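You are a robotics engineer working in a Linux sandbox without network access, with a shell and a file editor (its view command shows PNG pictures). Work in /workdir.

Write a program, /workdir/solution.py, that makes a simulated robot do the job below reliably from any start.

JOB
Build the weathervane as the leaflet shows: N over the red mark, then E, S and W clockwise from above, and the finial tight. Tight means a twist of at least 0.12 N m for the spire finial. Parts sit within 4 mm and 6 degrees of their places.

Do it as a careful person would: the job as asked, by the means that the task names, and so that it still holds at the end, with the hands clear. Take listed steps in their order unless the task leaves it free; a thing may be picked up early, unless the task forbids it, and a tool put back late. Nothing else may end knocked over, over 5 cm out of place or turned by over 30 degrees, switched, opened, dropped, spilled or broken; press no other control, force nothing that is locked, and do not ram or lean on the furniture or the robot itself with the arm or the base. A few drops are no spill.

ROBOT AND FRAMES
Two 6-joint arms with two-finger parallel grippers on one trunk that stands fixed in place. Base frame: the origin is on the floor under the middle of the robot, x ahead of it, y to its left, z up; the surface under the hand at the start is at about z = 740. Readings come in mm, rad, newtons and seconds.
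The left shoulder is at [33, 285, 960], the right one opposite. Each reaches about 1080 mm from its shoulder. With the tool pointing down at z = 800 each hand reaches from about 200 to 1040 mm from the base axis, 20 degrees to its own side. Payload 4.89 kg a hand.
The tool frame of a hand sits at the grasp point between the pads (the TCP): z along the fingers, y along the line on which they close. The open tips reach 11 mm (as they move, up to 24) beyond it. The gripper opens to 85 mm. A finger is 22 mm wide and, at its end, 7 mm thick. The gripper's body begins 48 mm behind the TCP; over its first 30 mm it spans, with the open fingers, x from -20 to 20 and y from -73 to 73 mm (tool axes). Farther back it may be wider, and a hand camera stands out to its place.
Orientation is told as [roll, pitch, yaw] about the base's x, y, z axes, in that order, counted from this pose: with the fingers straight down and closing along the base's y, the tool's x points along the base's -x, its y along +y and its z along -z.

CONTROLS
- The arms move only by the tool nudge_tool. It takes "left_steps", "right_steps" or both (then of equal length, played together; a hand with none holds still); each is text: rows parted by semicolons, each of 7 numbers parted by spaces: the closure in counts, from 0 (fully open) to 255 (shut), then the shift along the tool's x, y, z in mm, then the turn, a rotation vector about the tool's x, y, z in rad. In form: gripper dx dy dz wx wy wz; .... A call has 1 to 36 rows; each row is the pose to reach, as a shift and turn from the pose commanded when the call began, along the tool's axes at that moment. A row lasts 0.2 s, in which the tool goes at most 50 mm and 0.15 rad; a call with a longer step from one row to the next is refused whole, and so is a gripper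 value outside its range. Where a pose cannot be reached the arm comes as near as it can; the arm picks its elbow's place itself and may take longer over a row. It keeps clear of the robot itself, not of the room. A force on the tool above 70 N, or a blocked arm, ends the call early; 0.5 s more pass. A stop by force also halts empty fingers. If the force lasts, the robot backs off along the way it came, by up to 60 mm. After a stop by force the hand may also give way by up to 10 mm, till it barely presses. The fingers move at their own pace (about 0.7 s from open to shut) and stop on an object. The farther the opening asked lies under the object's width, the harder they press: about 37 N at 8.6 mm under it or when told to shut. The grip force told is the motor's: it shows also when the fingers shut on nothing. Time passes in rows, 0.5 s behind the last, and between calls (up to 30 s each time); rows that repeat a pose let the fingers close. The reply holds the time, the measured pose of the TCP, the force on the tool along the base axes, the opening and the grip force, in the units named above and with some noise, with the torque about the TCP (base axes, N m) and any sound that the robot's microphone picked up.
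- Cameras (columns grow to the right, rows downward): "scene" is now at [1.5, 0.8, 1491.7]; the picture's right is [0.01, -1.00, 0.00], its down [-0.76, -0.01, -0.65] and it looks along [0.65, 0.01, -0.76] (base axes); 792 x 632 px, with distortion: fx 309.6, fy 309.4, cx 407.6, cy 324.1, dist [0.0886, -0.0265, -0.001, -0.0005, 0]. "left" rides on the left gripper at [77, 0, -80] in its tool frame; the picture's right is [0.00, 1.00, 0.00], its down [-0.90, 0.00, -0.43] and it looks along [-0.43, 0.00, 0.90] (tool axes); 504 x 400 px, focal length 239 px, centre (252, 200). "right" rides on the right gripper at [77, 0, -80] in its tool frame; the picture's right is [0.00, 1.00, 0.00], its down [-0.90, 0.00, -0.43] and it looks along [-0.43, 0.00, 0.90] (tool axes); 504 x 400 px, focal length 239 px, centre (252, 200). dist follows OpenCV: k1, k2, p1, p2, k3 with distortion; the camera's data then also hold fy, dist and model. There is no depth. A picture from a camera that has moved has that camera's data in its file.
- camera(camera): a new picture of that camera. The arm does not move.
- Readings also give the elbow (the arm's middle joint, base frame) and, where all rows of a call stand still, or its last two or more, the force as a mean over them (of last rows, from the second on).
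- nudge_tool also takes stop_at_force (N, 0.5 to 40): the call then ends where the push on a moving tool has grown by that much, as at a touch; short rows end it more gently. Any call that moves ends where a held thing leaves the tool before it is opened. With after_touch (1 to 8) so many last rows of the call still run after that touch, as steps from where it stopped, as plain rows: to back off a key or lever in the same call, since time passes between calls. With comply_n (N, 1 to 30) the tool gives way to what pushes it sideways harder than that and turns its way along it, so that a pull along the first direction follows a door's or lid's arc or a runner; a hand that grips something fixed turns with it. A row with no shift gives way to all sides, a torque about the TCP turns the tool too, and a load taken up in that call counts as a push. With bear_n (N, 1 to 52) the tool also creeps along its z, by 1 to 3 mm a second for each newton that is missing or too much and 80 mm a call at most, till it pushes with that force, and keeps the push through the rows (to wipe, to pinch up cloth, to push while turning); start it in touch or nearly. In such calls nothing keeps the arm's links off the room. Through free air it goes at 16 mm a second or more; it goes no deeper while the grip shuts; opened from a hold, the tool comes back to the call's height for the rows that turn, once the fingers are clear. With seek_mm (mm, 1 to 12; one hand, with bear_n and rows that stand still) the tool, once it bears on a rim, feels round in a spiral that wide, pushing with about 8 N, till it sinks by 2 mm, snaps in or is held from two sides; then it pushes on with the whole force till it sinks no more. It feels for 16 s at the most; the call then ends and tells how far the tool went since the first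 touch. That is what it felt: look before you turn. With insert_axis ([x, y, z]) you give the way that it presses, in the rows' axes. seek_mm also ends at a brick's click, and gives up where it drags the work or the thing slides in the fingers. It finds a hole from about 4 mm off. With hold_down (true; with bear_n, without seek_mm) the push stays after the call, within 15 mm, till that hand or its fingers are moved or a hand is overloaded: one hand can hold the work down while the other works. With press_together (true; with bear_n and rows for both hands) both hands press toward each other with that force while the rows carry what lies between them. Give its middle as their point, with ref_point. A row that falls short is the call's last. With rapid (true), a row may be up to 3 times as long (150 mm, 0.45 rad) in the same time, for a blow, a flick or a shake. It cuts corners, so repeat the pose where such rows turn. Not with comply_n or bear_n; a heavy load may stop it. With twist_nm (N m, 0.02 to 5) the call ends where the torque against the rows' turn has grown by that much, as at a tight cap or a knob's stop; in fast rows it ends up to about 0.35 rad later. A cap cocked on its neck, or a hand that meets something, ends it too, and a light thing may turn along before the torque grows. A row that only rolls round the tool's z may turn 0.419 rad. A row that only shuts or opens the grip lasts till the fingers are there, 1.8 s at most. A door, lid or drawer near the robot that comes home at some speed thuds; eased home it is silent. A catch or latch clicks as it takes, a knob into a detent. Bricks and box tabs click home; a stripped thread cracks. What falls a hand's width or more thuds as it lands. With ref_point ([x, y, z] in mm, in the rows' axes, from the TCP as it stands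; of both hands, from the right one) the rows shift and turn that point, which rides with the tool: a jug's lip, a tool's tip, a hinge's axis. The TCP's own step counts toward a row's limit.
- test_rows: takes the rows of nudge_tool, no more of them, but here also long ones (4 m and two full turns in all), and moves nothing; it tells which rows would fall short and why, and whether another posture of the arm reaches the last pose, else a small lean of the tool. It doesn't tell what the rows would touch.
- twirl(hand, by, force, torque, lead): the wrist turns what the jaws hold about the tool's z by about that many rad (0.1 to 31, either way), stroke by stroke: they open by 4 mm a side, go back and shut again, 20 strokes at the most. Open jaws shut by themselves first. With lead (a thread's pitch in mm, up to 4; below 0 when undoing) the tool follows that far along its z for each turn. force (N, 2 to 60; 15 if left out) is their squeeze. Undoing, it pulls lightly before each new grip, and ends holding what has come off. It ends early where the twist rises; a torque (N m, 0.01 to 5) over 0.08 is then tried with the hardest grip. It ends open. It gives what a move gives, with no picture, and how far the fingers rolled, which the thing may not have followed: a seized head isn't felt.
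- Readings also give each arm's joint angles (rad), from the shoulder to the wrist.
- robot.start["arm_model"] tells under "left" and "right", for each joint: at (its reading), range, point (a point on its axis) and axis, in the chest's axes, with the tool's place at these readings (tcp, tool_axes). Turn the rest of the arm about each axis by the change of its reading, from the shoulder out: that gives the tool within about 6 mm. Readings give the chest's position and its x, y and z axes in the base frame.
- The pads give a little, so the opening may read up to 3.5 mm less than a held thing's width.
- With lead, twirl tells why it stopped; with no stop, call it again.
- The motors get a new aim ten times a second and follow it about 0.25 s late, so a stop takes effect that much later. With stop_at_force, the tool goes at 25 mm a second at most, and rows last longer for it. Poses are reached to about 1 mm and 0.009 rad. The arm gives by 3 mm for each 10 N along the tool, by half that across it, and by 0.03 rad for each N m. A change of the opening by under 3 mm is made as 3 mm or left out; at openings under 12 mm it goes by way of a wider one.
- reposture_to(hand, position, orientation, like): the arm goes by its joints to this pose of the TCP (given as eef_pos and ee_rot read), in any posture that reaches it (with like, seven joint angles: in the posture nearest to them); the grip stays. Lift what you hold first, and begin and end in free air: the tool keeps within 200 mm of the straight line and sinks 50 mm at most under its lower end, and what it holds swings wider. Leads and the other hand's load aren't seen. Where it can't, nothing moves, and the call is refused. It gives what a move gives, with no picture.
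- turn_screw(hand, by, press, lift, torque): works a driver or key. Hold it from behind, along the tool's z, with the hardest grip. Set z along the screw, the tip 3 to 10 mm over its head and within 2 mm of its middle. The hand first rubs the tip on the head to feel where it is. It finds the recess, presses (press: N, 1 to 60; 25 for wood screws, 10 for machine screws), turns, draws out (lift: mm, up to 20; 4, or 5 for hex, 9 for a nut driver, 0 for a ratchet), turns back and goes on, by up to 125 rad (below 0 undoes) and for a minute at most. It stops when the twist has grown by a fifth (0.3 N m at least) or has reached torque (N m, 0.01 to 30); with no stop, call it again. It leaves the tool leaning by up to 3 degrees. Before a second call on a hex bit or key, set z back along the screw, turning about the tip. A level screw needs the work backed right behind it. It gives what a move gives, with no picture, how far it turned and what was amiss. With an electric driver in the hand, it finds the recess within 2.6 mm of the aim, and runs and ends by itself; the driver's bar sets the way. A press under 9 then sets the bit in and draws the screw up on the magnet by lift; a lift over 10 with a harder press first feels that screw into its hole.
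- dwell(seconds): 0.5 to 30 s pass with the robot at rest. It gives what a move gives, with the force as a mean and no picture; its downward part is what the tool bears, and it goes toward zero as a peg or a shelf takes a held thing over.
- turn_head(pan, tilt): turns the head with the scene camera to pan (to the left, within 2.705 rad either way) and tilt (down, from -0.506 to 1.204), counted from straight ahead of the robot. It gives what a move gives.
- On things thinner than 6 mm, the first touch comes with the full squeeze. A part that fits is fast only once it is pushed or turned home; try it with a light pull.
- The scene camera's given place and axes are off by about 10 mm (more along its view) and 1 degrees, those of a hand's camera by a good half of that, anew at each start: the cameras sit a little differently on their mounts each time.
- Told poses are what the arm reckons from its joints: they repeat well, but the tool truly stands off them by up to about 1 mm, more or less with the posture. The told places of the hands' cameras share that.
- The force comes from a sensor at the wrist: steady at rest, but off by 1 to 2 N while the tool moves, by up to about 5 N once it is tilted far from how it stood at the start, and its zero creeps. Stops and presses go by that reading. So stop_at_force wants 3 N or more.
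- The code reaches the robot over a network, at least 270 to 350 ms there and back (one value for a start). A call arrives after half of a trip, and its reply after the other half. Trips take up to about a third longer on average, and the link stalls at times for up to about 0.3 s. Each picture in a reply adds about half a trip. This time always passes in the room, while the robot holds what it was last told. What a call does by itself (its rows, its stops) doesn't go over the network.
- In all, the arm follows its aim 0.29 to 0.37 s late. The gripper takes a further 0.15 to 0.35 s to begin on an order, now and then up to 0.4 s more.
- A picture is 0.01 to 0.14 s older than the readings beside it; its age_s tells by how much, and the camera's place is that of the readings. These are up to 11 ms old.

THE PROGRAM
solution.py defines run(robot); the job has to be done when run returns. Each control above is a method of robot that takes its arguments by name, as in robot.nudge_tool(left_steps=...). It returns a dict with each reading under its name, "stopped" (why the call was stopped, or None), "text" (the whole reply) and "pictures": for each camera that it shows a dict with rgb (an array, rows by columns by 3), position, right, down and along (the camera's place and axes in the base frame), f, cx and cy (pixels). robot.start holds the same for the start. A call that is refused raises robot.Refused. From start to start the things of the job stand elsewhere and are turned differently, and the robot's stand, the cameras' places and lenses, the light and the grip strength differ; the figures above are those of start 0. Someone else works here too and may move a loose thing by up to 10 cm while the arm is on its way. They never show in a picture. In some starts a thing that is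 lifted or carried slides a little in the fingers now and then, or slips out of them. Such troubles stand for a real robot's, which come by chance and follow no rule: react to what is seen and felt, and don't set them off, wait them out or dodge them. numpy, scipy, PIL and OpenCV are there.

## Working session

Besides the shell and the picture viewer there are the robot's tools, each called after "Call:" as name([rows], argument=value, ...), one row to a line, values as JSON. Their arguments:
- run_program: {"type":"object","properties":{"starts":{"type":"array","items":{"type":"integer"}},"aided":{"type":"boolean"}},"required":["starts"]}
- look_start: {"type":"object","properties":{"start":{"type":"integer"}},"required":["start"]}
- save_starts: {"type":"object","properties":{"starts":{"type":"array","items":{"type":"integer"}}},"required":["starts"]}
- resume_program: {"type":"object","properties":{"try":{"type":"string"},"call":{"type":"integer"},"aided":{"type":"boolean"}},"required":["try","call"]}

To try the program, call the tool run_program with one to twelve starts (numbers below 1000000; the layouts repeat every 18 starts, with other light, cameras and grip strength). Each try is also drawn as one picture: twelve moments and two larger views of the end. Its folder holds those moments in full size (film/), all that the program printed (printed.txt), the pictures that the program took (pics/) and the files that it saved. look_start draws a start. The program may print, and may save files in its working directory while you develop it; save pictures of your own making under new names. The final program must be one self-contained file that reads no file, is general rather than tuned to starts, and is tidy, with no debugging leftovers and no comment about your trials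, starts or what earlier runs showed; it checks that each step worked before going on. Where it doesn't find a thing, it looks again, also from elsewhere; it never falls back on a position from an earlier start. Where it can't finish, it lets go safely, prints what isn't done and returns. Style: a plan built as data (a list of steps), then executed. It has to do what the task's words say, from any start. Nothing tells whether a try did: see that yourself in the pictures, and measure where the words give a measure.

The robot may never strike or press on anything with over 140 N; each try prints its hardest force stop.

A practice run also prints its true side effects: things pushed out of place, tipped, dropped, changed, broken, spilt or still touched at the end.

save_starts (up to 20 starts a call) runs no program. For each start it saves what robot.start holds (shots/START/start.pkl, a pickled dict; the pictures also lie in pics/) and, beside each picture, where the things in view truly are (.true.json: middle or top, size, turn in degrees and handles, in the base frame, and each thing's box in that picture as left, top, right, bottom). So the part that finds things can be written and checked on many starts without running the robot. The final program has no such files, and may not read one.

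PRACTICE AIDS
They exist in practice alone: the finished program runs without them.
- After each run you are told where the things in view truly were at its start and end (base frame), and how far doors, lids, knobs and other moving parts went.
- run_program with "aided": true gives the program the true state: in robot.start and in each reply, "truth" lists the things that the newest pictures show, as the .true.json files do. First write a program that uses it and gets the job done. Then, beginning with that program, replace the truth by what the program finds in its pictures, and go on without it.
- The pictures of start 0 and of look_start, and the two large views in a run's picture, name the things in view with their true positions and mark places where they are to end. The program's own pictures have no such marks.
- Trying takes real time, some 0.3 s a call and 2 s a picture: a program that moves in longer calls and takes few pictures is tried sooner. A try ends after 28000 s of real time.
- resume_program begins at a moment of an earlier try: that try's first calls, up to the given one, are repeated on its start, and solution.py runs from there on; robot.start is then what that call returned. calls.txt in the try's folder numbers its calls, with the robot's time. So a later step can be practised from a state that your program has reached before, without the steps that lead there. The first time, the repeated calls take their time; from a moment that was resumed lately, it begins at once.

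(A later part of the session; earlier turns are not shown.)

View /workdir/runs/002_start5/pics/000_scene.png

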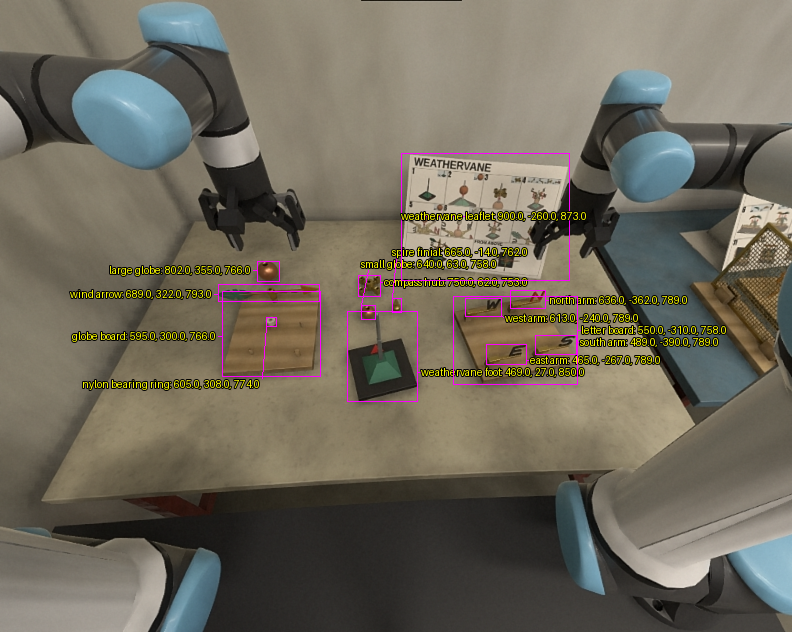

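```bash
cd /workdir; ls -R runs | head -30; python3 -c "
import cv2
im=cv2.imread('shots/5/pics/000_scene.png')[140:300,380:600]
cv2.imwrite('/tmp/a.png',cv2.resize(im,None,fx=5,fy=5,interpolation=cv2.INTER_CUBIC))"
```

```text
runs:
002_start5

runs/002_start5:
pics

runs/002_start5/pics:
000_left.json
000_left.png
000_right.json
000_right.png
000_scene.json
000_scene.png
```

```bash
mkdir -p /workdir/dev && cd /workdir/dev && cat > xlib.py <<'E'
import numpy as np, cv2, pickle
from scipy.spatial.transform import Rotation as Rot
R0=np.diag([-1.,1,-1])
def rpy(r,p,y): return Rot.from_euler('xyz',[r,p,y]).as_matrix()@R0
CAMP=np.array([77.,0,-80]); CAMR=np.array([[0,1,0],[-0.9026,0,-0.4304],[-0.4304,0,0.9026]]).T
class X:
    def __init__(s,robot):
        s.r=robot; s.last=robot.start; s.cmd={}; s.g={'left':0,'right':0}; s.n=0; s.log=[]
        for h in s.g: s.sync(h)
    def pose(s,h): return np.array(s.last[h+'_eef_pos']),rpy(*s.last[h+'_ee_rot'])
    def sync(s,h): s.cmd[h]=s.pose(h)
    def go(s,h,p=None,R=None,g=None,step=45,astep=0.14,hold=0,**kw):
        p0,Ra=s.cmd[h]
        p=p0 if p is None else np.array(p,float); R=Ra if R is None else R
        if g is not None: s.g[h]=g
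        d=Ra.T@(p-p0); w=Rot.from_matrix(Ra.T@R).as_rotvec()
        n=max(1,int(np.ceil(max(np.linalg.norm(d)/step,np.linalg.norm(w)/astep))))
        assert n+hold<=36,n
        rows=['%d '%s.g[h]+' '.join('%.4f'%v for v in np.r_[d,w]*min(1,(i+1)/n)) for i in range(n+hold)]
        s.last=s.r.nudge_tool(**{h+'_steps':'; '.join(rows)},**kw)
        s.cmd[h]=(p,R)
        pm,Rm=s.pose(h)
        e=np.linalg.norm(pm-p); ea=np.linalg.norm(Rot.from_matrix(Rm.T@R).as_rotvec())
        if s.last['stopped'] or e>3 or ea>0.03:
            print('  !',h,'want',p.round(1),'at',pm,'ea %.3f'%ea,s.last['stopped']); s.sync(h)
        return s.last
    def snap(s,c,name):
        r=s.r.camera(camera=c); pic=r['pictures'][c]
        pic=dict(pic); pic['truth']=r.get('truth'); pic['reply']={k:v for k,v in r.items() if k!='pictures'}
        pickle.dump(pic,open('%s.pkl'%name,'wb'))
        return pic
    def view(s,h,target,dist,elev,az,name):
        e,a=np.radians([elev,az])
        R=rpy(0,-(np.pi/2-e-0.445),a)
        along=R@CAMR[:,2]
        c=np.array(target,float)-dist*along
        s.go(h,c-R@CAMP,R)
        return s.snap(h,name)
def truth(r,n): return [t for t in r['truth'] if t['name']==n][0]
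E
cat > e1.py <<'E'
def run(robot):
    x=X(robot)
    print(robot.start.keys()); print([m for m in dir(robot) if not m.startswith('_')])
    r=x.go('right',[568,-300,1050]); print(r['text']); print(r.keys(), r['pictures'].keys())
    x.view('right',[880,-260,830],330,30,-12,'leaf0')
    n=np.array([np.sin(np.radians(-12))*-1,np.cos(np.radians(-12)),0])
    for i,(u,z,dx) in enumerate([(110,900,10),(-110,900,10),(-110,825,-30),(110,825,-30),(0,825,-30)]):
        x.view('right',np.array([880+dx,-260,z])+u*n,185,35,-12,'leaf%d'%(i+1))
    x.go('right',[600,-300,1050],rpy(0,0,0))
    x.view('right',[620,-300,780],230,64.5,0,'let0')
    x.view('right',[613,-240,780],170,40,11,'let1')
    x.view('right',[636,-362,780],170,40,11,'let2')
    x.view('right',[465,-267,780],190,50,11,'let3')
    x.go('right',[500,-350,1050],rpy(0,0,0))
    x.view('left',[600,300,770],260,64.5,0,'gb0')
    x.view('left',[689,322,790],180,40,0,'gb1')
    x.view('left',[605,308,780],160,50,0,'gb2')
    x.go('left',[700,250,1050],rpy(0,0,0))
    x.view('left',[765,62,750],165,64.5,-40,'hub0')
    x.view('left',[750,40,750],180,40,-60,'hub1')
    x.view('left',[665,10,750],190,40,-80,'fin1')
    x.go('left',[600,250,1050],rpy(0,0,-1))
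    x.view('left',[469,27,860],260,35,-70,'foot1')
    x.view('left',[469,27,930],170,30,-70,'foot2')
E
cat xlib.py e1.py > ../solution.py
```

```text
(no output)
```

Call:
run_program(starts=[5], aided=true)

```text
start 5: the program ran to its end; ended at 49 s after 41 calls; force stops 0; side effects: none; picture: runs/003_start5/film.png
truly, at the start (base frame, mm): weathervane foot middle [469.0, 27.0, 850.0], turned 13.0 degrees; large globe middle [802.0, 355.0, 766.0], turned 96.0 degrees; compass hub middle [750.0, 62.0, 753.0], turned 136.0 degrees; small globe middle [640.0, 63.0, 758.0], turned -95.0 degrees; nylon bearing ring middle [605.0, 308.0, 774.0], turned -88.0 degrees; wind arrow middle [689.0, 322.0, 793.0], turned -88.0 degrees; north arm middle [636.0, -362.0, 789.0], turned -79.0 degrees; east arm middle [465.0, -267.0, 789.0], turned -79.0 degrees; south arm middle [489.0, -390.0, 789.0], turned -79.0 degrees; west arm middle [613.0, -240.0, 789.0], turned -79.0 degrees; spire finial middle [665.0, -14.0, 762.0], turned 160.0 degrees; letter board middle [550.0, -310.0, 758.0], turned -79.0 degrees; globe board middle [595.0, 300.0, 766.0], turned -88.0 degrees; weathervane leaflet middle [900.0, -260.0, 873.0], turned -102.0 degrees
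truly, at the end (base frame, mm): weathervane foot middle [469.0, 27.0, 850.0], turned 13.0 degrees; compass hub middle [750.0, 62.0, 753.0], turned 136.0 degrees; small globe middle [640.0, 63.0, 758.0], turned -95.0 degrees; nylon bearing ring middle [605.0, 308.0, 774.0], turned -88.0 degrees; wind arrow middle [689.0, 322.0, 793.0], turned -88.0 degrees; north arm middle [636.0, -362.0, 789.0], turned -79.0 degrees; east arm middle [465.0, -267.0, 789.0], turned -79.0 degrees; south arm middle [489.0, -390.0, 789.0], turned -79.0 degrees; west arm middle [613.0, -240.0, 789.0], turned -79.0 degrees; spire finial middle [665.0, -14.0, 762.0], turned 160.0 degrees; letter board middle [550.0, -310.0, 758.0], turned -79.0 degrees; globe board middle [595.0, 300.0, 766.0], turned -88.0 degrees
dict_keys(['stopped', 'text', 'clock', 'left_eef_pos', 'left_ee_rot', 'left_wrist_force', 'left_ft_torque', 'left_finger_gap', 'left_grip_force', 'left_joint angles', 'left_elbow', 'right_eef_pos', 'right_ee_rot', 'right_wrist_force', 'right_ft_torque', 'right_finger_gap', 'right_grip_force', 'right_joint angles', 'right_elbow', 'chest position', 'chest axes', 'head pan, tilt', 'truth', 'pictures', 'arm_model'])
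['Refused', 'start']
clock: 1.2
left_eef_pos: [519.9, 209.4, 1089.3]
left_ee_rot: [0.0, 0.0, 0.0]
left_wrist_force: [-0.1, 0.0, 0.1]
left_ft_torque: [-0.01, -0.02, 0.0]
left_finger_gap: 85.3
left_grip_force: 0.1
left_joint angles: [0.161, -0.002, 0.0, 1.71, 1.709, 1.571, 0.162]
left_elbow: [58.0, 413.0, 1385.1]
right_eef_pos: [568.0, -300.3, 1049.8]
right_ee_rot: [-0.002, -0.002, -0.002]
right_wrist_force: [-0.1, 0.1, -0.3]
right_ft_torque: [0.0, -0.03, 0.0]
right_finger_gap: 85.3
right_grip_force: 0.0
right_joint angles: [-0.028, 0.054, 0.0, 1.754, 1.81, 1.573, -0.026]
right_elbow: [83.0, -413.9, 1383.9]
right joints allow a turn about the tool's z of: [2.967, -2.967]
chest position: [0.1, -0.2, 960.0]
chest axes: [[1.0, 0.0, -0.0001], [0.0, 1.0, 0.0001], [0.0001, -0.0001, 1.0]]
head pan, tilt: [-0.042, 0.909]
dict_keys(['stopped', 'text', 'clock', 'left_eef_pos', 'left_ee_rot', 'left_wrist_force', 'left_ft_torque', 'left_finger_gap', 'left_grip_force', 'left_joint angles', 'left_elbow', 'right_eef_pos', 'right_ee_rot', 'right_wrist_force', 'right_ft_torque', 'right_finger_gap', 'right_grip_force', 'right_joint angles', 'right_elbow', "right joints allow a turn about the tool's z of", 'chest position', 'chest axes', 'head pan, tilt', 'truth', 'pictures']) dict_keys([])
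```

```bash
cd /workdir; ls runs/003_start5 runs/003_start5/pics | head -80; head -20 runs/003_start5/calls.txt | cut -c1-200; cat > dev/show.py <<'E'
import sys,pickle,cv2,numpy as np,glob,os
# show.py dir out scale cols [rot] names...
def load(d,n):
    if n.endswith('.png'): return cv2.imread(os.path.join(d,n))
    return pickle.load(open(f'{d}/{n}.pkl','rb'))['rgb'][:,:,::-1]
d,out,sc,cols,rot=sys.argv[1],sys.argv[2],float(sys.argv[3]),int(sys.argv[4]),int(sys.argv[5])
ims=[]
for n in sys.argv[6:]:
    crop=None
    if ':' in n: n,c=n.split(':'); crop=list(map(int,c.split(',')))
    im=load(d,n)
    if crop: im=im[crop[1]:crop[3],crop[0]:crop[2]]
    if rot: im=im[::-1,::-1]
    im=cv2.resize(np.ascontiguousarray(im),None,fx=sc,fy=sc,interpolation=cv2.INTER_CUBIC)
    cv2.putText(im,n,(3,14),0,0.5,(255,0,255),1); ims.append(im)
H=max(i.shape[0] for i in ims);W=max(i.shape[1] for i in ims)
ims=[np.pad(i,((0,H-i.shape[0]),(0,W-i.shape[1]),(0,0))) for i in ims]
while len(ims)%cols: ims.append(ims[0]*0)
cv2.imwrite(out,np.vstack([np.hstack(ims[i:i+cols]) for i in range(0,len(ims),cols)]))
E
python3 dev/show.py runs/003_start5 /tmp/a.png 1.6 2 1 leaf0 leaf1 leaf2 leaf3 leaf4 leaf5
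```

```text
runs/003_start5:
calls.txt
film
film.png
fin1.pkl
foot1.pkl
foot2.pkl
gb0.pkl
gb1.pkl
gb2.pkl
hub0.pkl
hub1.pkl
leaf0.pkl
leaf1.pkl
leaf2.pkl
leaf3.pkl
leaf4.pkl
leaf5.pkl
let0.pkl
let1.pkl
let2.pkl
let3.pkl
pics
printed.txt
solution.py

runs/003_start5/pics:
000_left.json
000_left.png
000_right.json
000_right.png
000_scene.json
000_scene.png
003_right.json
003_right.png
006_right.json
006_right.png
008_right.json
008_right.png
010_right.json
010_right.png
013_right.json
013_right.png
015_right.json
015_right.png
019_right.json
019_right.png
021_right.json
021_right.png
023_right.json
023_right.png
026_right.json
026_right.png
029_left.json
029_left.png
032_left.json
032_left.png
034_left.json
034_left.png
038_left.json
038_left.png
040_left.json
040_left.png
042_left.json
042_left.png
046_left.json
046_left.png
048_left.json
048_left.png
1 1.2 s nudge_tool
2 3.1 s nudge_tool
3 3.4 s camera
4 5.4 s nudge_tool
5 5.7 s camera
6 7.8 s nudge_tool
7 8.1 s camera
8 9.5 s nudge_tool
9 9.8 s camera
10 12.1 s nudge_tool
11 12.4 s camera
12 14.0 s nudge_tool
13 14.3 s camera
14 16.6 s nudge_tool
15 18.3 s nudge_tool
16 18.6 s camera
17 20.4 s nudge_tool
18 20.7 s camera
19 22.4 s nudge_tool
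20 22.7 s camera
```

View /tmp/a.png

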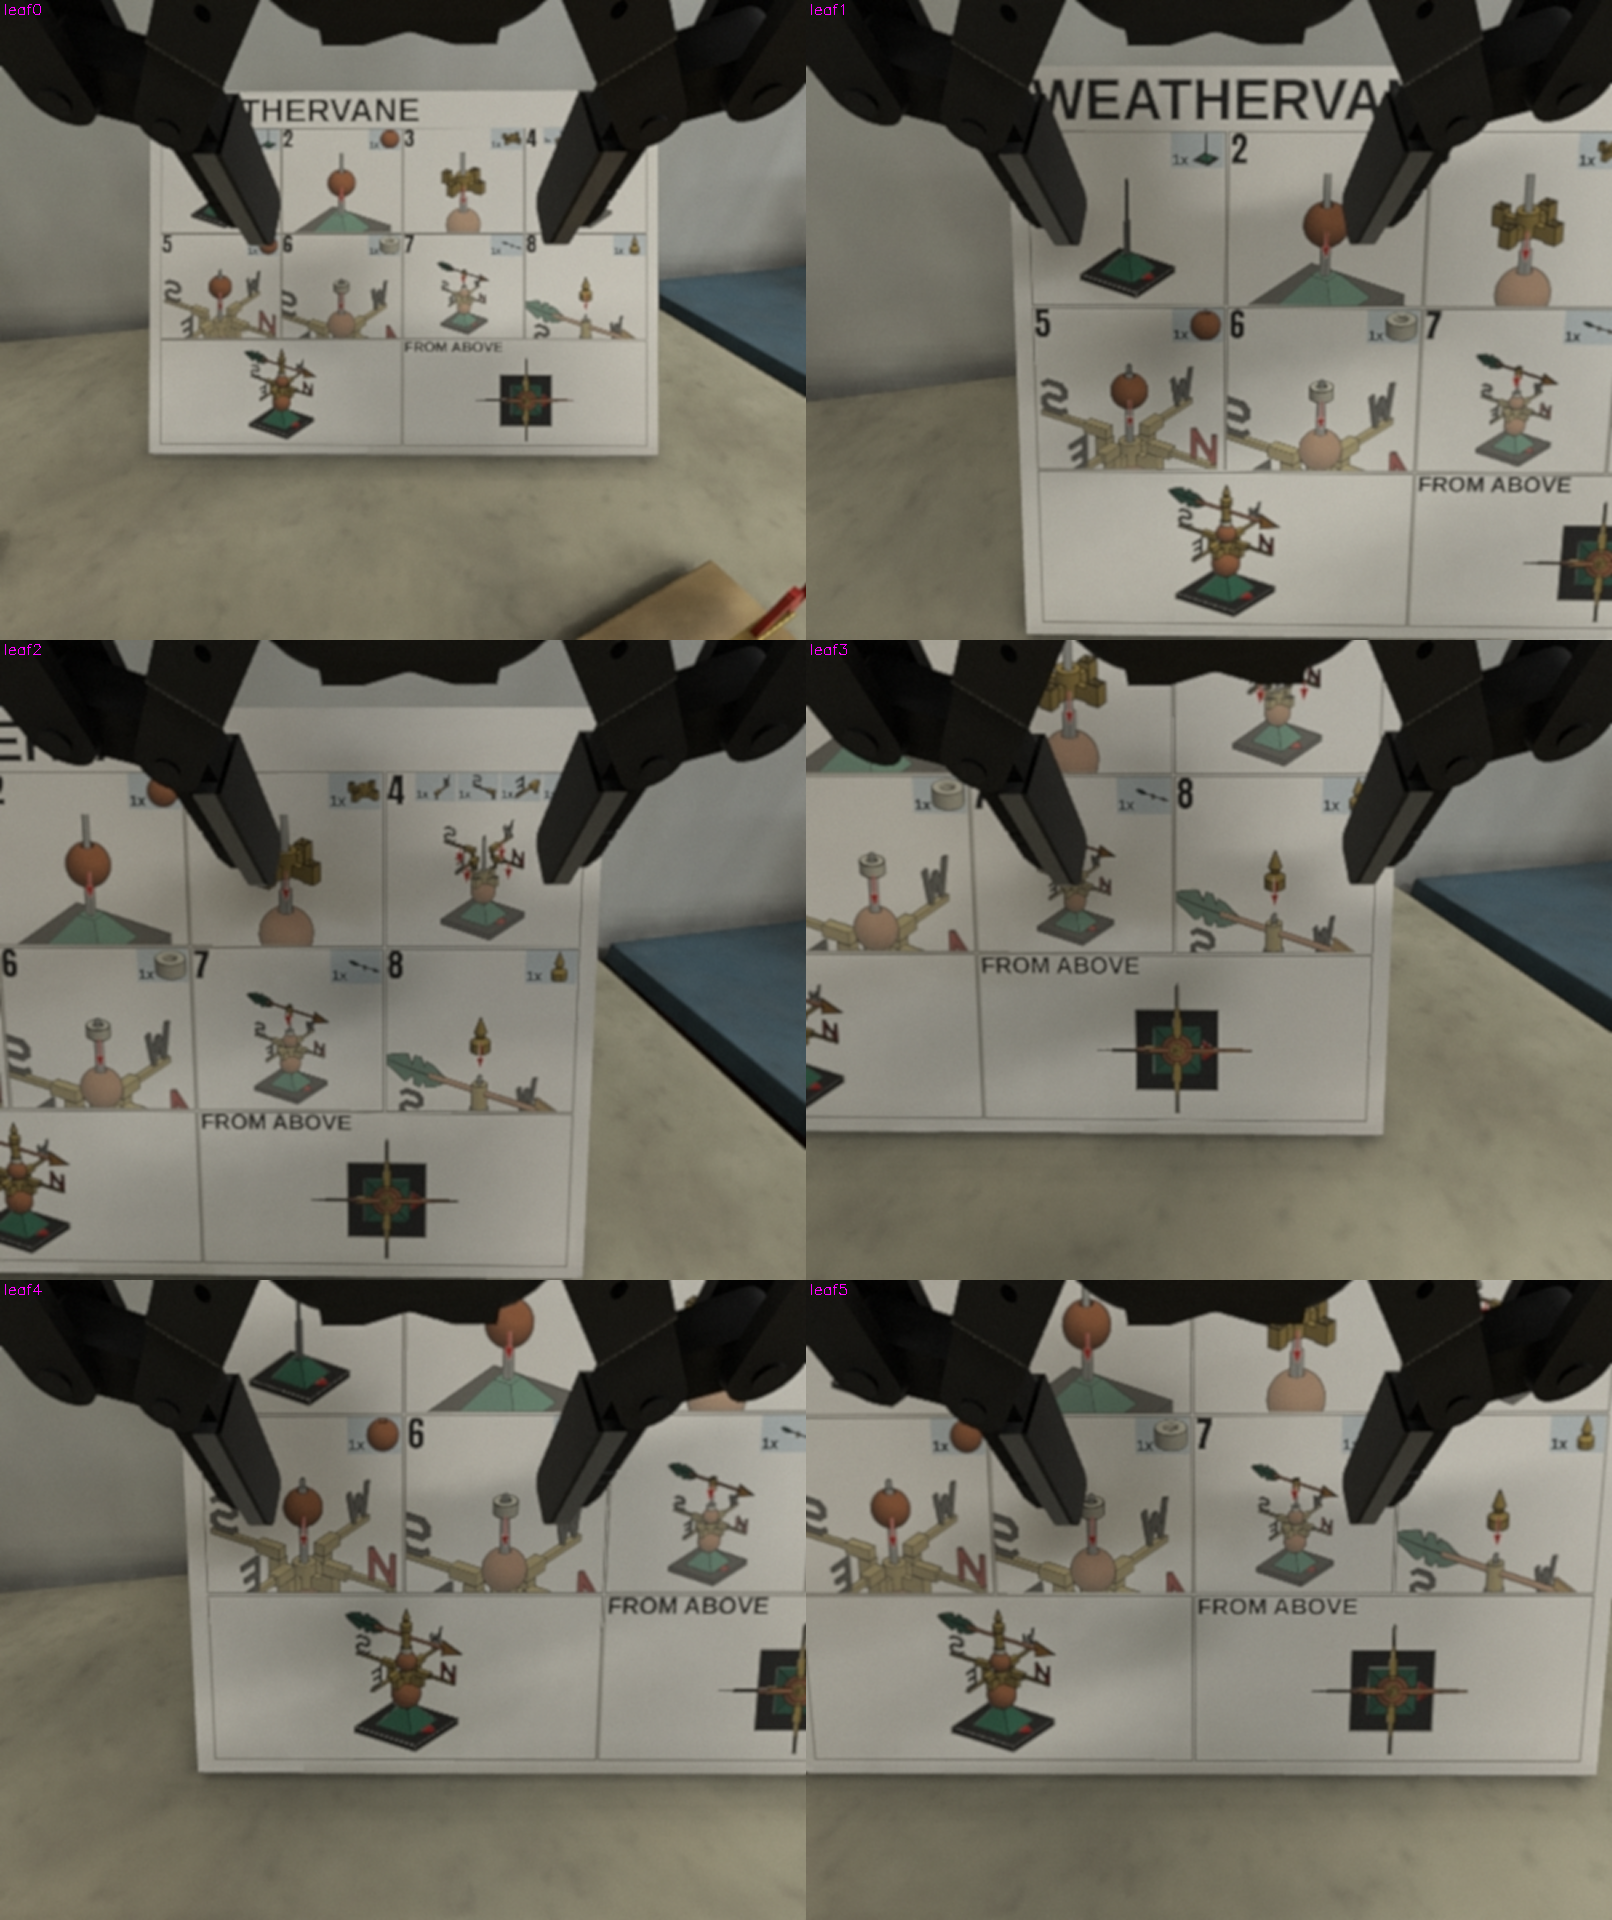

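```bash
cd /workdir; python3 dev/show.py runs/003_start5 /tmp/a.png 2.0 2 1 let0:50,0,454,280 let1:50,0,454,280 let2:50,0,454,280 let3:50,0,454,280; python3 dev/show.py runs/003_start5 /tmp/b.png 2.0 2 1 gb0:50,40,454,320 gb1:50,40,454,320 hub0:50,40,454,320 fin1:50,40,454,320 foot1:50,40,454,320 foot2:50,40,454,320
```

```text
(no output)
```

View /tmp/a.png

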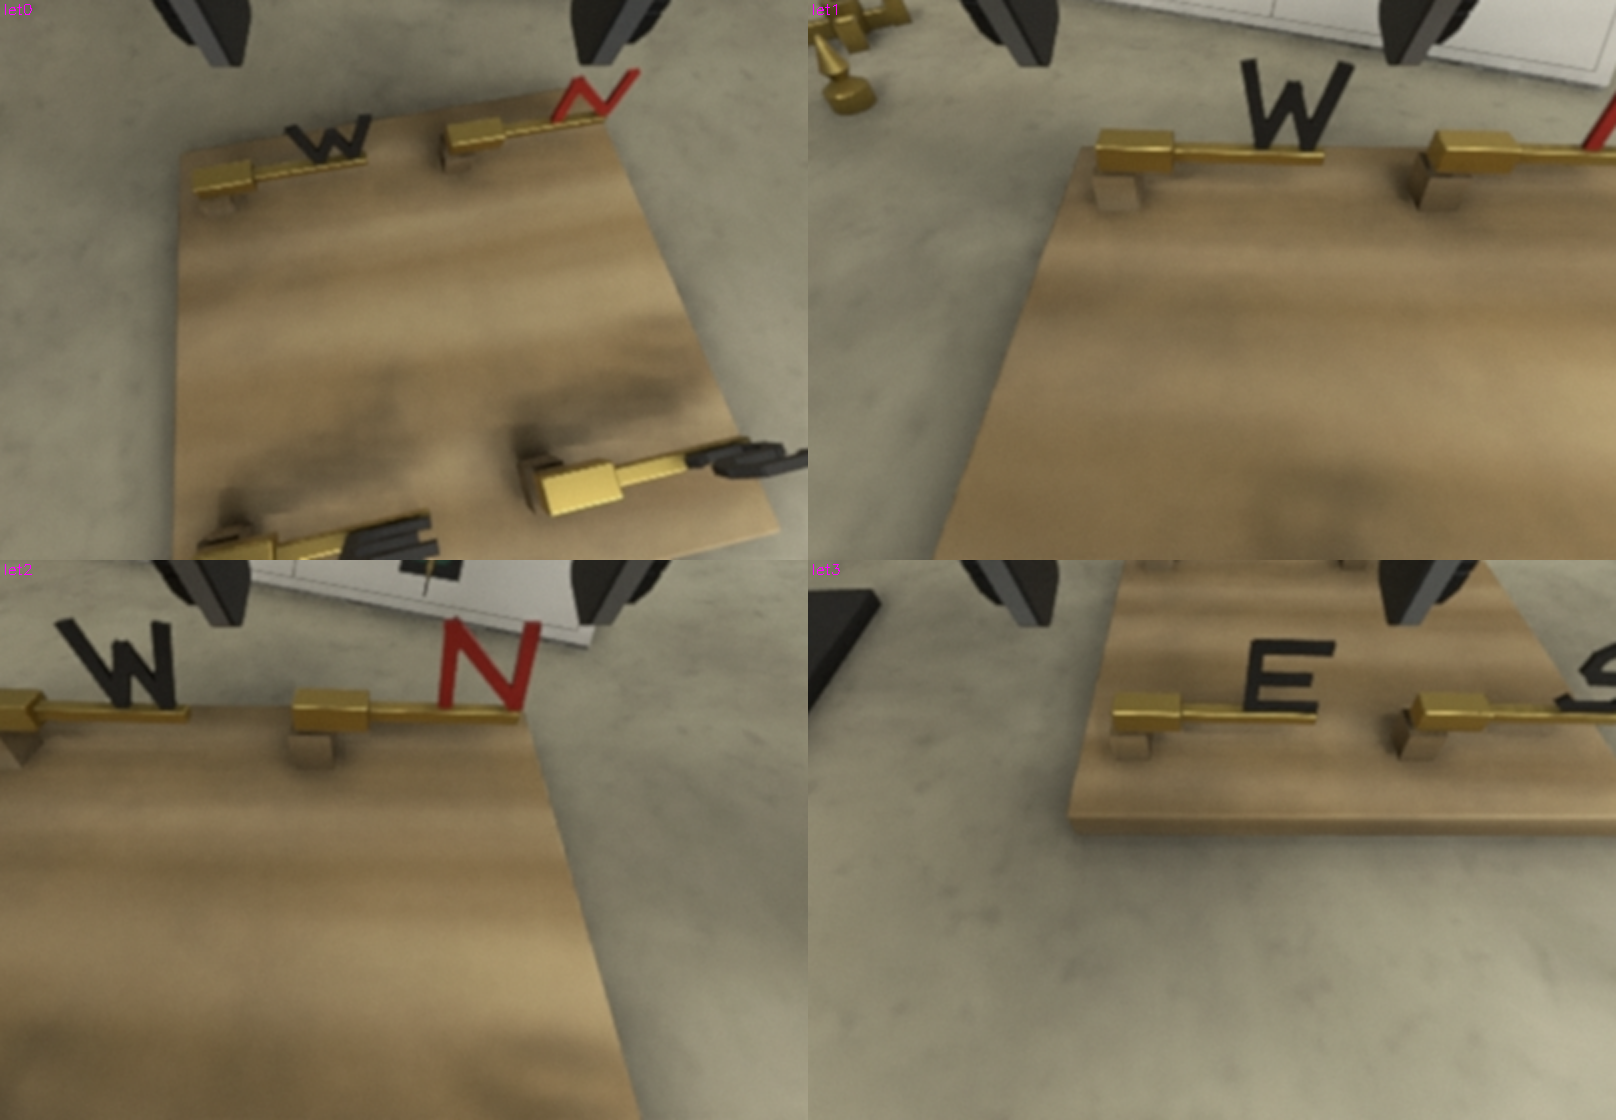

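View /tmp/b.png

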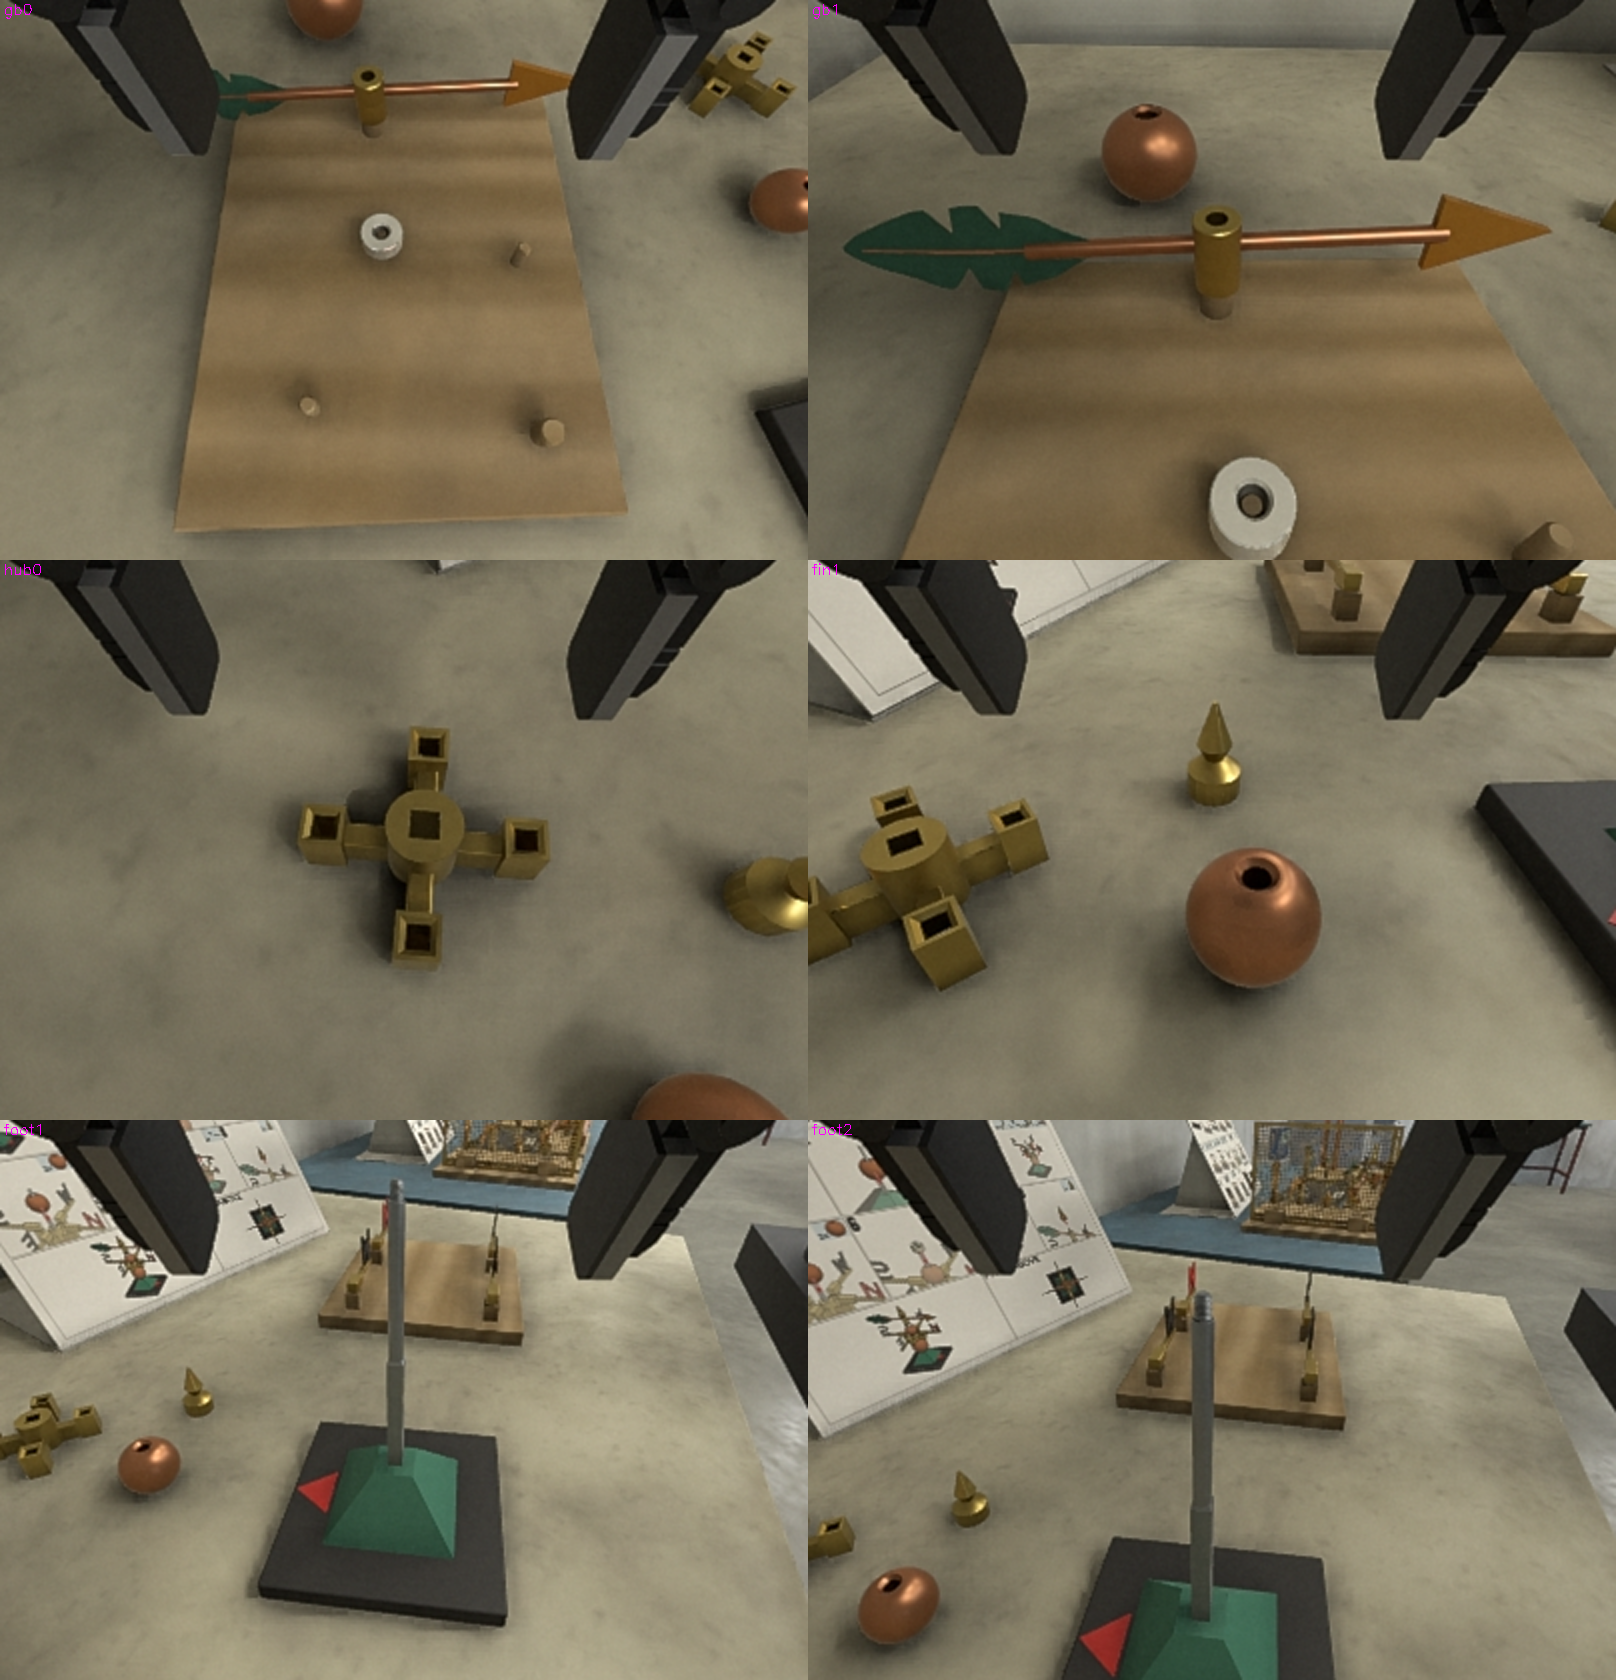

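```bash
cd /workdir; ls runs/003_start5/film; python3 -c "
import pickle,cv2
p=pickle.load(open('runs/003_start5/hub0.pkl','rb'))
print(p['truth'][:2]); print(p['reply']['text']); print({k:v for k,v in p.items() if k not in('rgb','truth','reply')})
print(cv2.imread('runs/003_start5/film.png').shape)
"
```

```text
00_0s.png
01_5s.png
02_5s.png
03_12s.png
04_18s.png
05_25s.png
06_25s.png
07_31s.png
08_38s.png
09_45s.png
10_45s.png
11_49s.png
[{'name': 'weathervane foot', 'centre': [469.0, 27.0, 850.0], 'size': [140.0, 140.0, 219.0], 'yaw': 13.0, 'tilt': 0, 'foot_top_z': [740.0, 959.0]}, {'name': 'large globe', 'centre': [802.0, 355.0, 766.0], 'size': [56.0, 53.0, 52.0], 'yaw': 96.0, 'tilt': 0, 'foot_top_z': [740.0, 792.0]}]
taken
{'position': array([710.8, 108.5, 899.1]), 'right': array([0.6444, 0.7648, 0.0042]), 'down': array([ 0.6891, -0.5829,  0.4305]), 'along': array([ 0.3317, -0.2746, -0.9025]), 'f': 238.7, 'cx': 252.0, 'cy': 200.0, 'age_s': 0.019}
(1000, 1280, 3)
```

View /workdir/runs/003_start5/film.png

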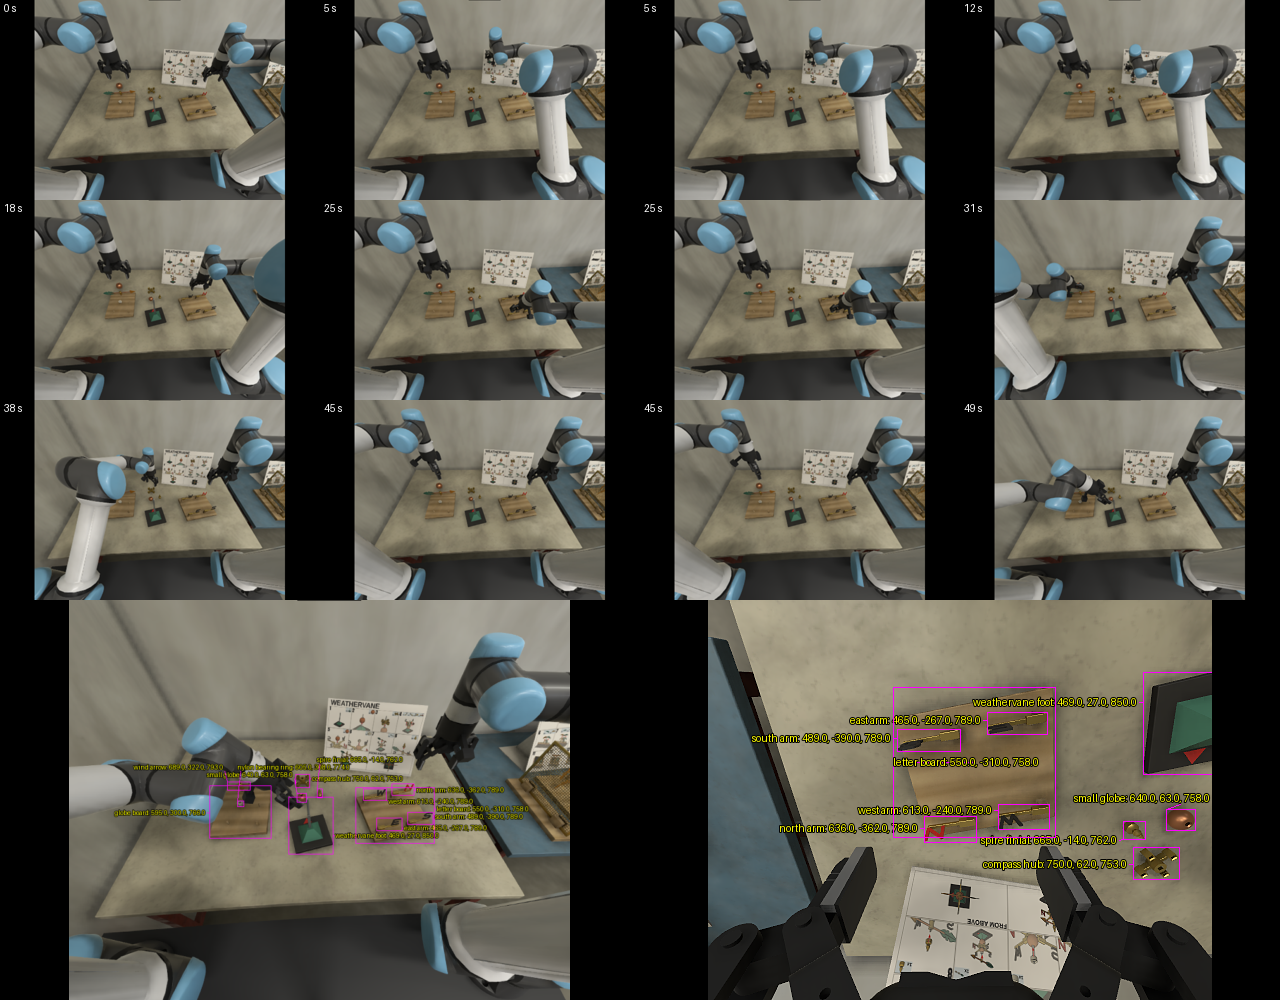

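```bash
cd /workdir/dev && cat >> xlib.py <<'E'
def fk(m,q):
    T=np.eye(4); pts=[]
    for a,p,d in zip(m['axis'],m['point'],np.array(q)-m['at']):
        a=np.array(a);p=np.array(p); S=np.eye(4)
        pts.append((T[:3,:3]@p+T[:3,3],T[:3,:3]@a))
        if np.linalg.norm(a)>0:
            S[:3,:3]=Rot.from_rotvec(a/np.linalg.norm(a)*d).as_matrix(); S[:3,3]=p-S[:3,:3]@p
        T=T@S
    return T[:3,:3]@m['tcp']+T[:3,3]+[0,0,960],T[:3,:3]@np.array(m['tool_axes']).T,pts
def ik(m,q,p,R):
    q=np.array(q,float)
    for i in range(100):
        a,B,pts=fk(m,q); e=np.r_[p-a,200*Rot.from_matrix(R@B.T).as_rotvec()]
        if np.linalg.norm(e)<0.05: return q
        J=np.array([np.r_[np.cross(w,a-[0,0,960]-o),200*w] for o,w in pts]).T
        d=J.T@np.linalg.solve(J@J.T+25*np.eye(6),e); q+=d*min(1,0.3/abs(d).max())
def viewpose(target,dist,elev,az):
    e,a=np.radians([elev,az]); R=rpy(0,-(np.pi/2-e-0.445),a)
    return np.array(target,float)-dist*R@CAMR[:,2]-R@CAMP,R
E
cat > /tmp/t.py <<'E'
import sys; sys.path.insert(0,'/workdir/dev')
from xlib import *
np.set_printoptions(precision=2,suppress=True,linewidth=150)
s=pickle.load(open('/workdir/shots/5/start.pkl','rb')); M=s['arm_model']
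import glob
for n in ['leaf0','let2','hub0','foot2']:
    pass
for h in M:
    m=M[h]; print(h); 
    for o,w in fk(m,[0,0,0,np.pi/2,np.pi/2,np.pi/2,0])[2]: print(o,w)
    print(fk(m,[0,0,0,np.pi/2,np.pi/2,np.pi/2,0])[:2])
for el,az in [(0,60),(0,45),(-20,45),(-25,60),(10,70)]:
    p,R=viewpose([650,30,1080],130,el,az); q=ik(M['right'],M['right']['at'],p,R); print(el,az,p,q, [o+[0,0,960] for o,w in fk(M['right'],q)[2][3:]])
for t,az in [(60,-45),(90,-45),(70,-60)]:
    q=ik(M['left'],M['left']['at'],np.array([650,30,1080]),rpy(0,-np.radians(t),np.radians(az))); print(q)
E
python3 /tmp/t.py
```

```text
left
[ 60. 420.   0.] [ 0.  0. -1.]
[ 60.01 282.     0.  ] [-0.  1.  0.]
[ 60.01 282.    -0.  ] [0. 0. 0.]
[ 59.96 413.03 425.  ] [-0.  1. -0.]
[451.93 413.01 425.07] [ 0. -1. -0.]
[451.96 286.06 425.07] [1. 0. 0.]
[551.97 286.05 325.07] [-0. -0.  1.]
(array([ 551.97,  286.05, 1142.97]), array([[-1., -0.,  0.],
       [-0.,  1.,  0.],
       [-0.,  0., -1.]]))
right
[  60. -420.    0.] [0. 0. 1.]
[  59.97 -281.98    0.  ] [0. 1. 0.]
[  59.97 -281.98    0.  ] [0. 0. 0.]
[  60.05 -412.97  425.01] [ 0.  1. -0.]
[ 452.05 -412.99  425.01] [-0. -1. -0.]
[ 451.98 -285.97  425.01] [-1.  0.  0.]
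[ 552.05 -285.98  325.01] [-0. -0. -1.]
(array([ 551.98, -286.01, 1143.01]), array([[-1.,  0., -0.],
       [ 0.,  1., -0.],
       [ 0., -0., -1.]]))
0 60 [ 637.68    8.66 1115.07] [ 0.22  0.31  0.    1.87  3.14  0.84 -0.44] [array([ 186.59, -385.16, 1364.28]), array([ 499.1 , -316.91, 1137.68]), array([ 471.96, -192.83, 1137.62]), array([ 573.59, -102.31, 1176.25])]
0 45 [ 632.58   12.58 1115.07] [ 0.32  0.29  0.    1.92  3.3   1.15 -0.21] [array([ 175.15, -374.86, 1366.67]), array([ 472.88, -277.26, 1131.1 ]), array([ 433.29, -156.58, 1131.04]), array([ 541.93,  -78.05, 1176.26])]
-20 45 [ 625.15    5.15 1104.53] [ 0.28  0.48  0.    1.99  3.94  1.07 -0.05] [array([ 247.31, -358.03, 1336.5 ]), array([ 479.92, -290.17, 1028.35]), array([ 444.34, -168.24, 1028.29]), array([ 525.19,  -94.79, 1118.19])]
-25 60 [ 631.42   -2.18 1101.37] [ 0.16  0.59  0.    1.89  4.04  0.68 -0.01] [array([ 292.1 , -375.53, 1313.31]), array([ 529.25, -337.37, 1003.53]), array([ 509.07, -211.96, 1003.46]), array([ 560.41, -125.14, 1102.66])]
10 70 [ 643.78   12.92 1118.82] [ 0.21  0.29  0.    1.72  2.65  0.81 -0.75] [array([ 178.05, -387.5 , 1367.05]), array([ 524.62, -313.2 , 1199.62]), array([ 497.94, -189.02, 1199.58]), array([ 604.24,  -95.68, 1201.32])]
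[ 0.23  0.3   0.    1.96  3.23  1.1  -0.3 ]
[0.19 0.6  0.   1.97 4.14 0.98 0.  ]
[ 0.12  0.4   0.    1.95  3.37  0.72 -0.43]
```

```bash
cd /workdir/dev && cat > e2.py <<'E'
def cnt(gap): return int(np.clip(255*(1-gap/85),0,255))
def run(robot):
    x=X(robot); np.set_printoptions(precision=1,suppress=True)
    C=np.array([650,30,1100.])
    x.go('right',[568,-300,1100])
    x.go('right',*viewpose(C+[0,0,60],230,0,60))
    for yaw in (-30,60):
        x.go('left',C,rpy(0,0,np.radians(yaw))); x.snap('right','hand%d'%yaw)
    x.go('left',C,rpy(0,0,np.radians(60)))
    for g in (0,40,80,120,160,200,230,255):
        r=x.go('left',g=g,hold=3); print(g,r['left_finger_gap'],r['left_grip_force']); x.snap('left','fingL%d'%g)
        if g in (120,255): x.snap('right','handg%d'%g)
    x.go('left',[600,200,1100],rpy(0,0,0),g=0)
    x.go('right',*viewpose(C,125,-10,45))
    def show(name,p,yaw,op):
        p=np.array(p,float); R=rpy(0,0,np.radians(yaw))
        x.go('left',[p[0],p[1],1080],R,g=cnt(op)); x.go('left',p+[0,0,60]); x.go('left',p,step=12)
        r=x.go('left',g=255,hold=5); print(name,r['left_finger_gap'],r['left_grip_force'])
        x.go('left',p+[0,0,40],step=8); r=x.go('left',[p[0],p[1],1080],hold=3); print(r['left_wrist_force'],r['left_finger_gap'])
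        x.snap('left',name+'_own')
        x.go('left',C+[0,40,0],rpy(0,0,np.radians(45))); x.go('left',C+[0,0,10]); x.snap('right',name+'_side')
        x.go('left',C+[0,0,0],rpy(0,-np.radians(75),np.radians(-100))); x.snap('right',name+'_under')
        x.go('left',C+[0,40,0],rpy(0,0,0))
        x.go('left',[p[0],p[1],1080],R); x.go('left',p+[0,0,40]); x.go('left',p+[0,0,.5],step=6)
        x.go('left',g=cnt(op),hold=4); x.go('left',[p[0],p[1],1080])
    show('big',[802,355,772],0,80)
    show('hub',[750,62,760],-44,85)
    show('small',[640,63,767],0,65)
    show('fin',[665,-14,765],0,45)
    show('ring',[605,308,790],0,45)
    show('arrow',[689.3,315,803],92,45)
E
cat xlib.py e2.py > ../solution.py; python3 - <<'E'
import pickle,numpy as np
# where is the arrow's sleeve?
for n,uv in (('gb0',(454-369/2,320-76/2)),('gb1',(454-(1217-808)/2,320-218/2))):
    p=pickle.load(open(f'/workdir/runs/003_start5/{n}.pkl','rb'))
    d=p['along']+p['right']*(uv[0]-252)/p['f']+p['down']*(uv[1]-200)/p['f']
    for z in (802,808): print(n,p['position']+d*(z-p['position'][2])/d[2])
for n,uv in (('gb0',(454-382/2,320-233/2)),('gb1',(454-(1253-808)/2,320-500/2))):
    p=pickle.load(open(f'/workdir/runs/003_start5/{n}.pkl','rb'))
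    d=p['along']+p['right']*(uv[0]-252)/p['f']+p['down']*(uv[1]-200)/p['f']
    for z in (780,): print(n,p['position']+d*(z-p['position'][2])/d[2])
E
```

```text
gb0 [687.32638609 321.04926056 802.        ]
gb0 [681.44684782 320.45637952 808.        ]
gb1 [687.71926551 321.57952799 802.        ]
gb1 [679.89232204 321.67831107 808.        ]
gb0 [599.64888077 312.83794554 780.        ]
gb1 [600.76798666 313.04118062 780.        ]
```

```bash
cd /workdir/dev && sed -i 's/689.3,315,803/689.6,316.5,805/' e2.py && cat xlib.py e2.py > ../solution.py
```

```text
(no output)
```

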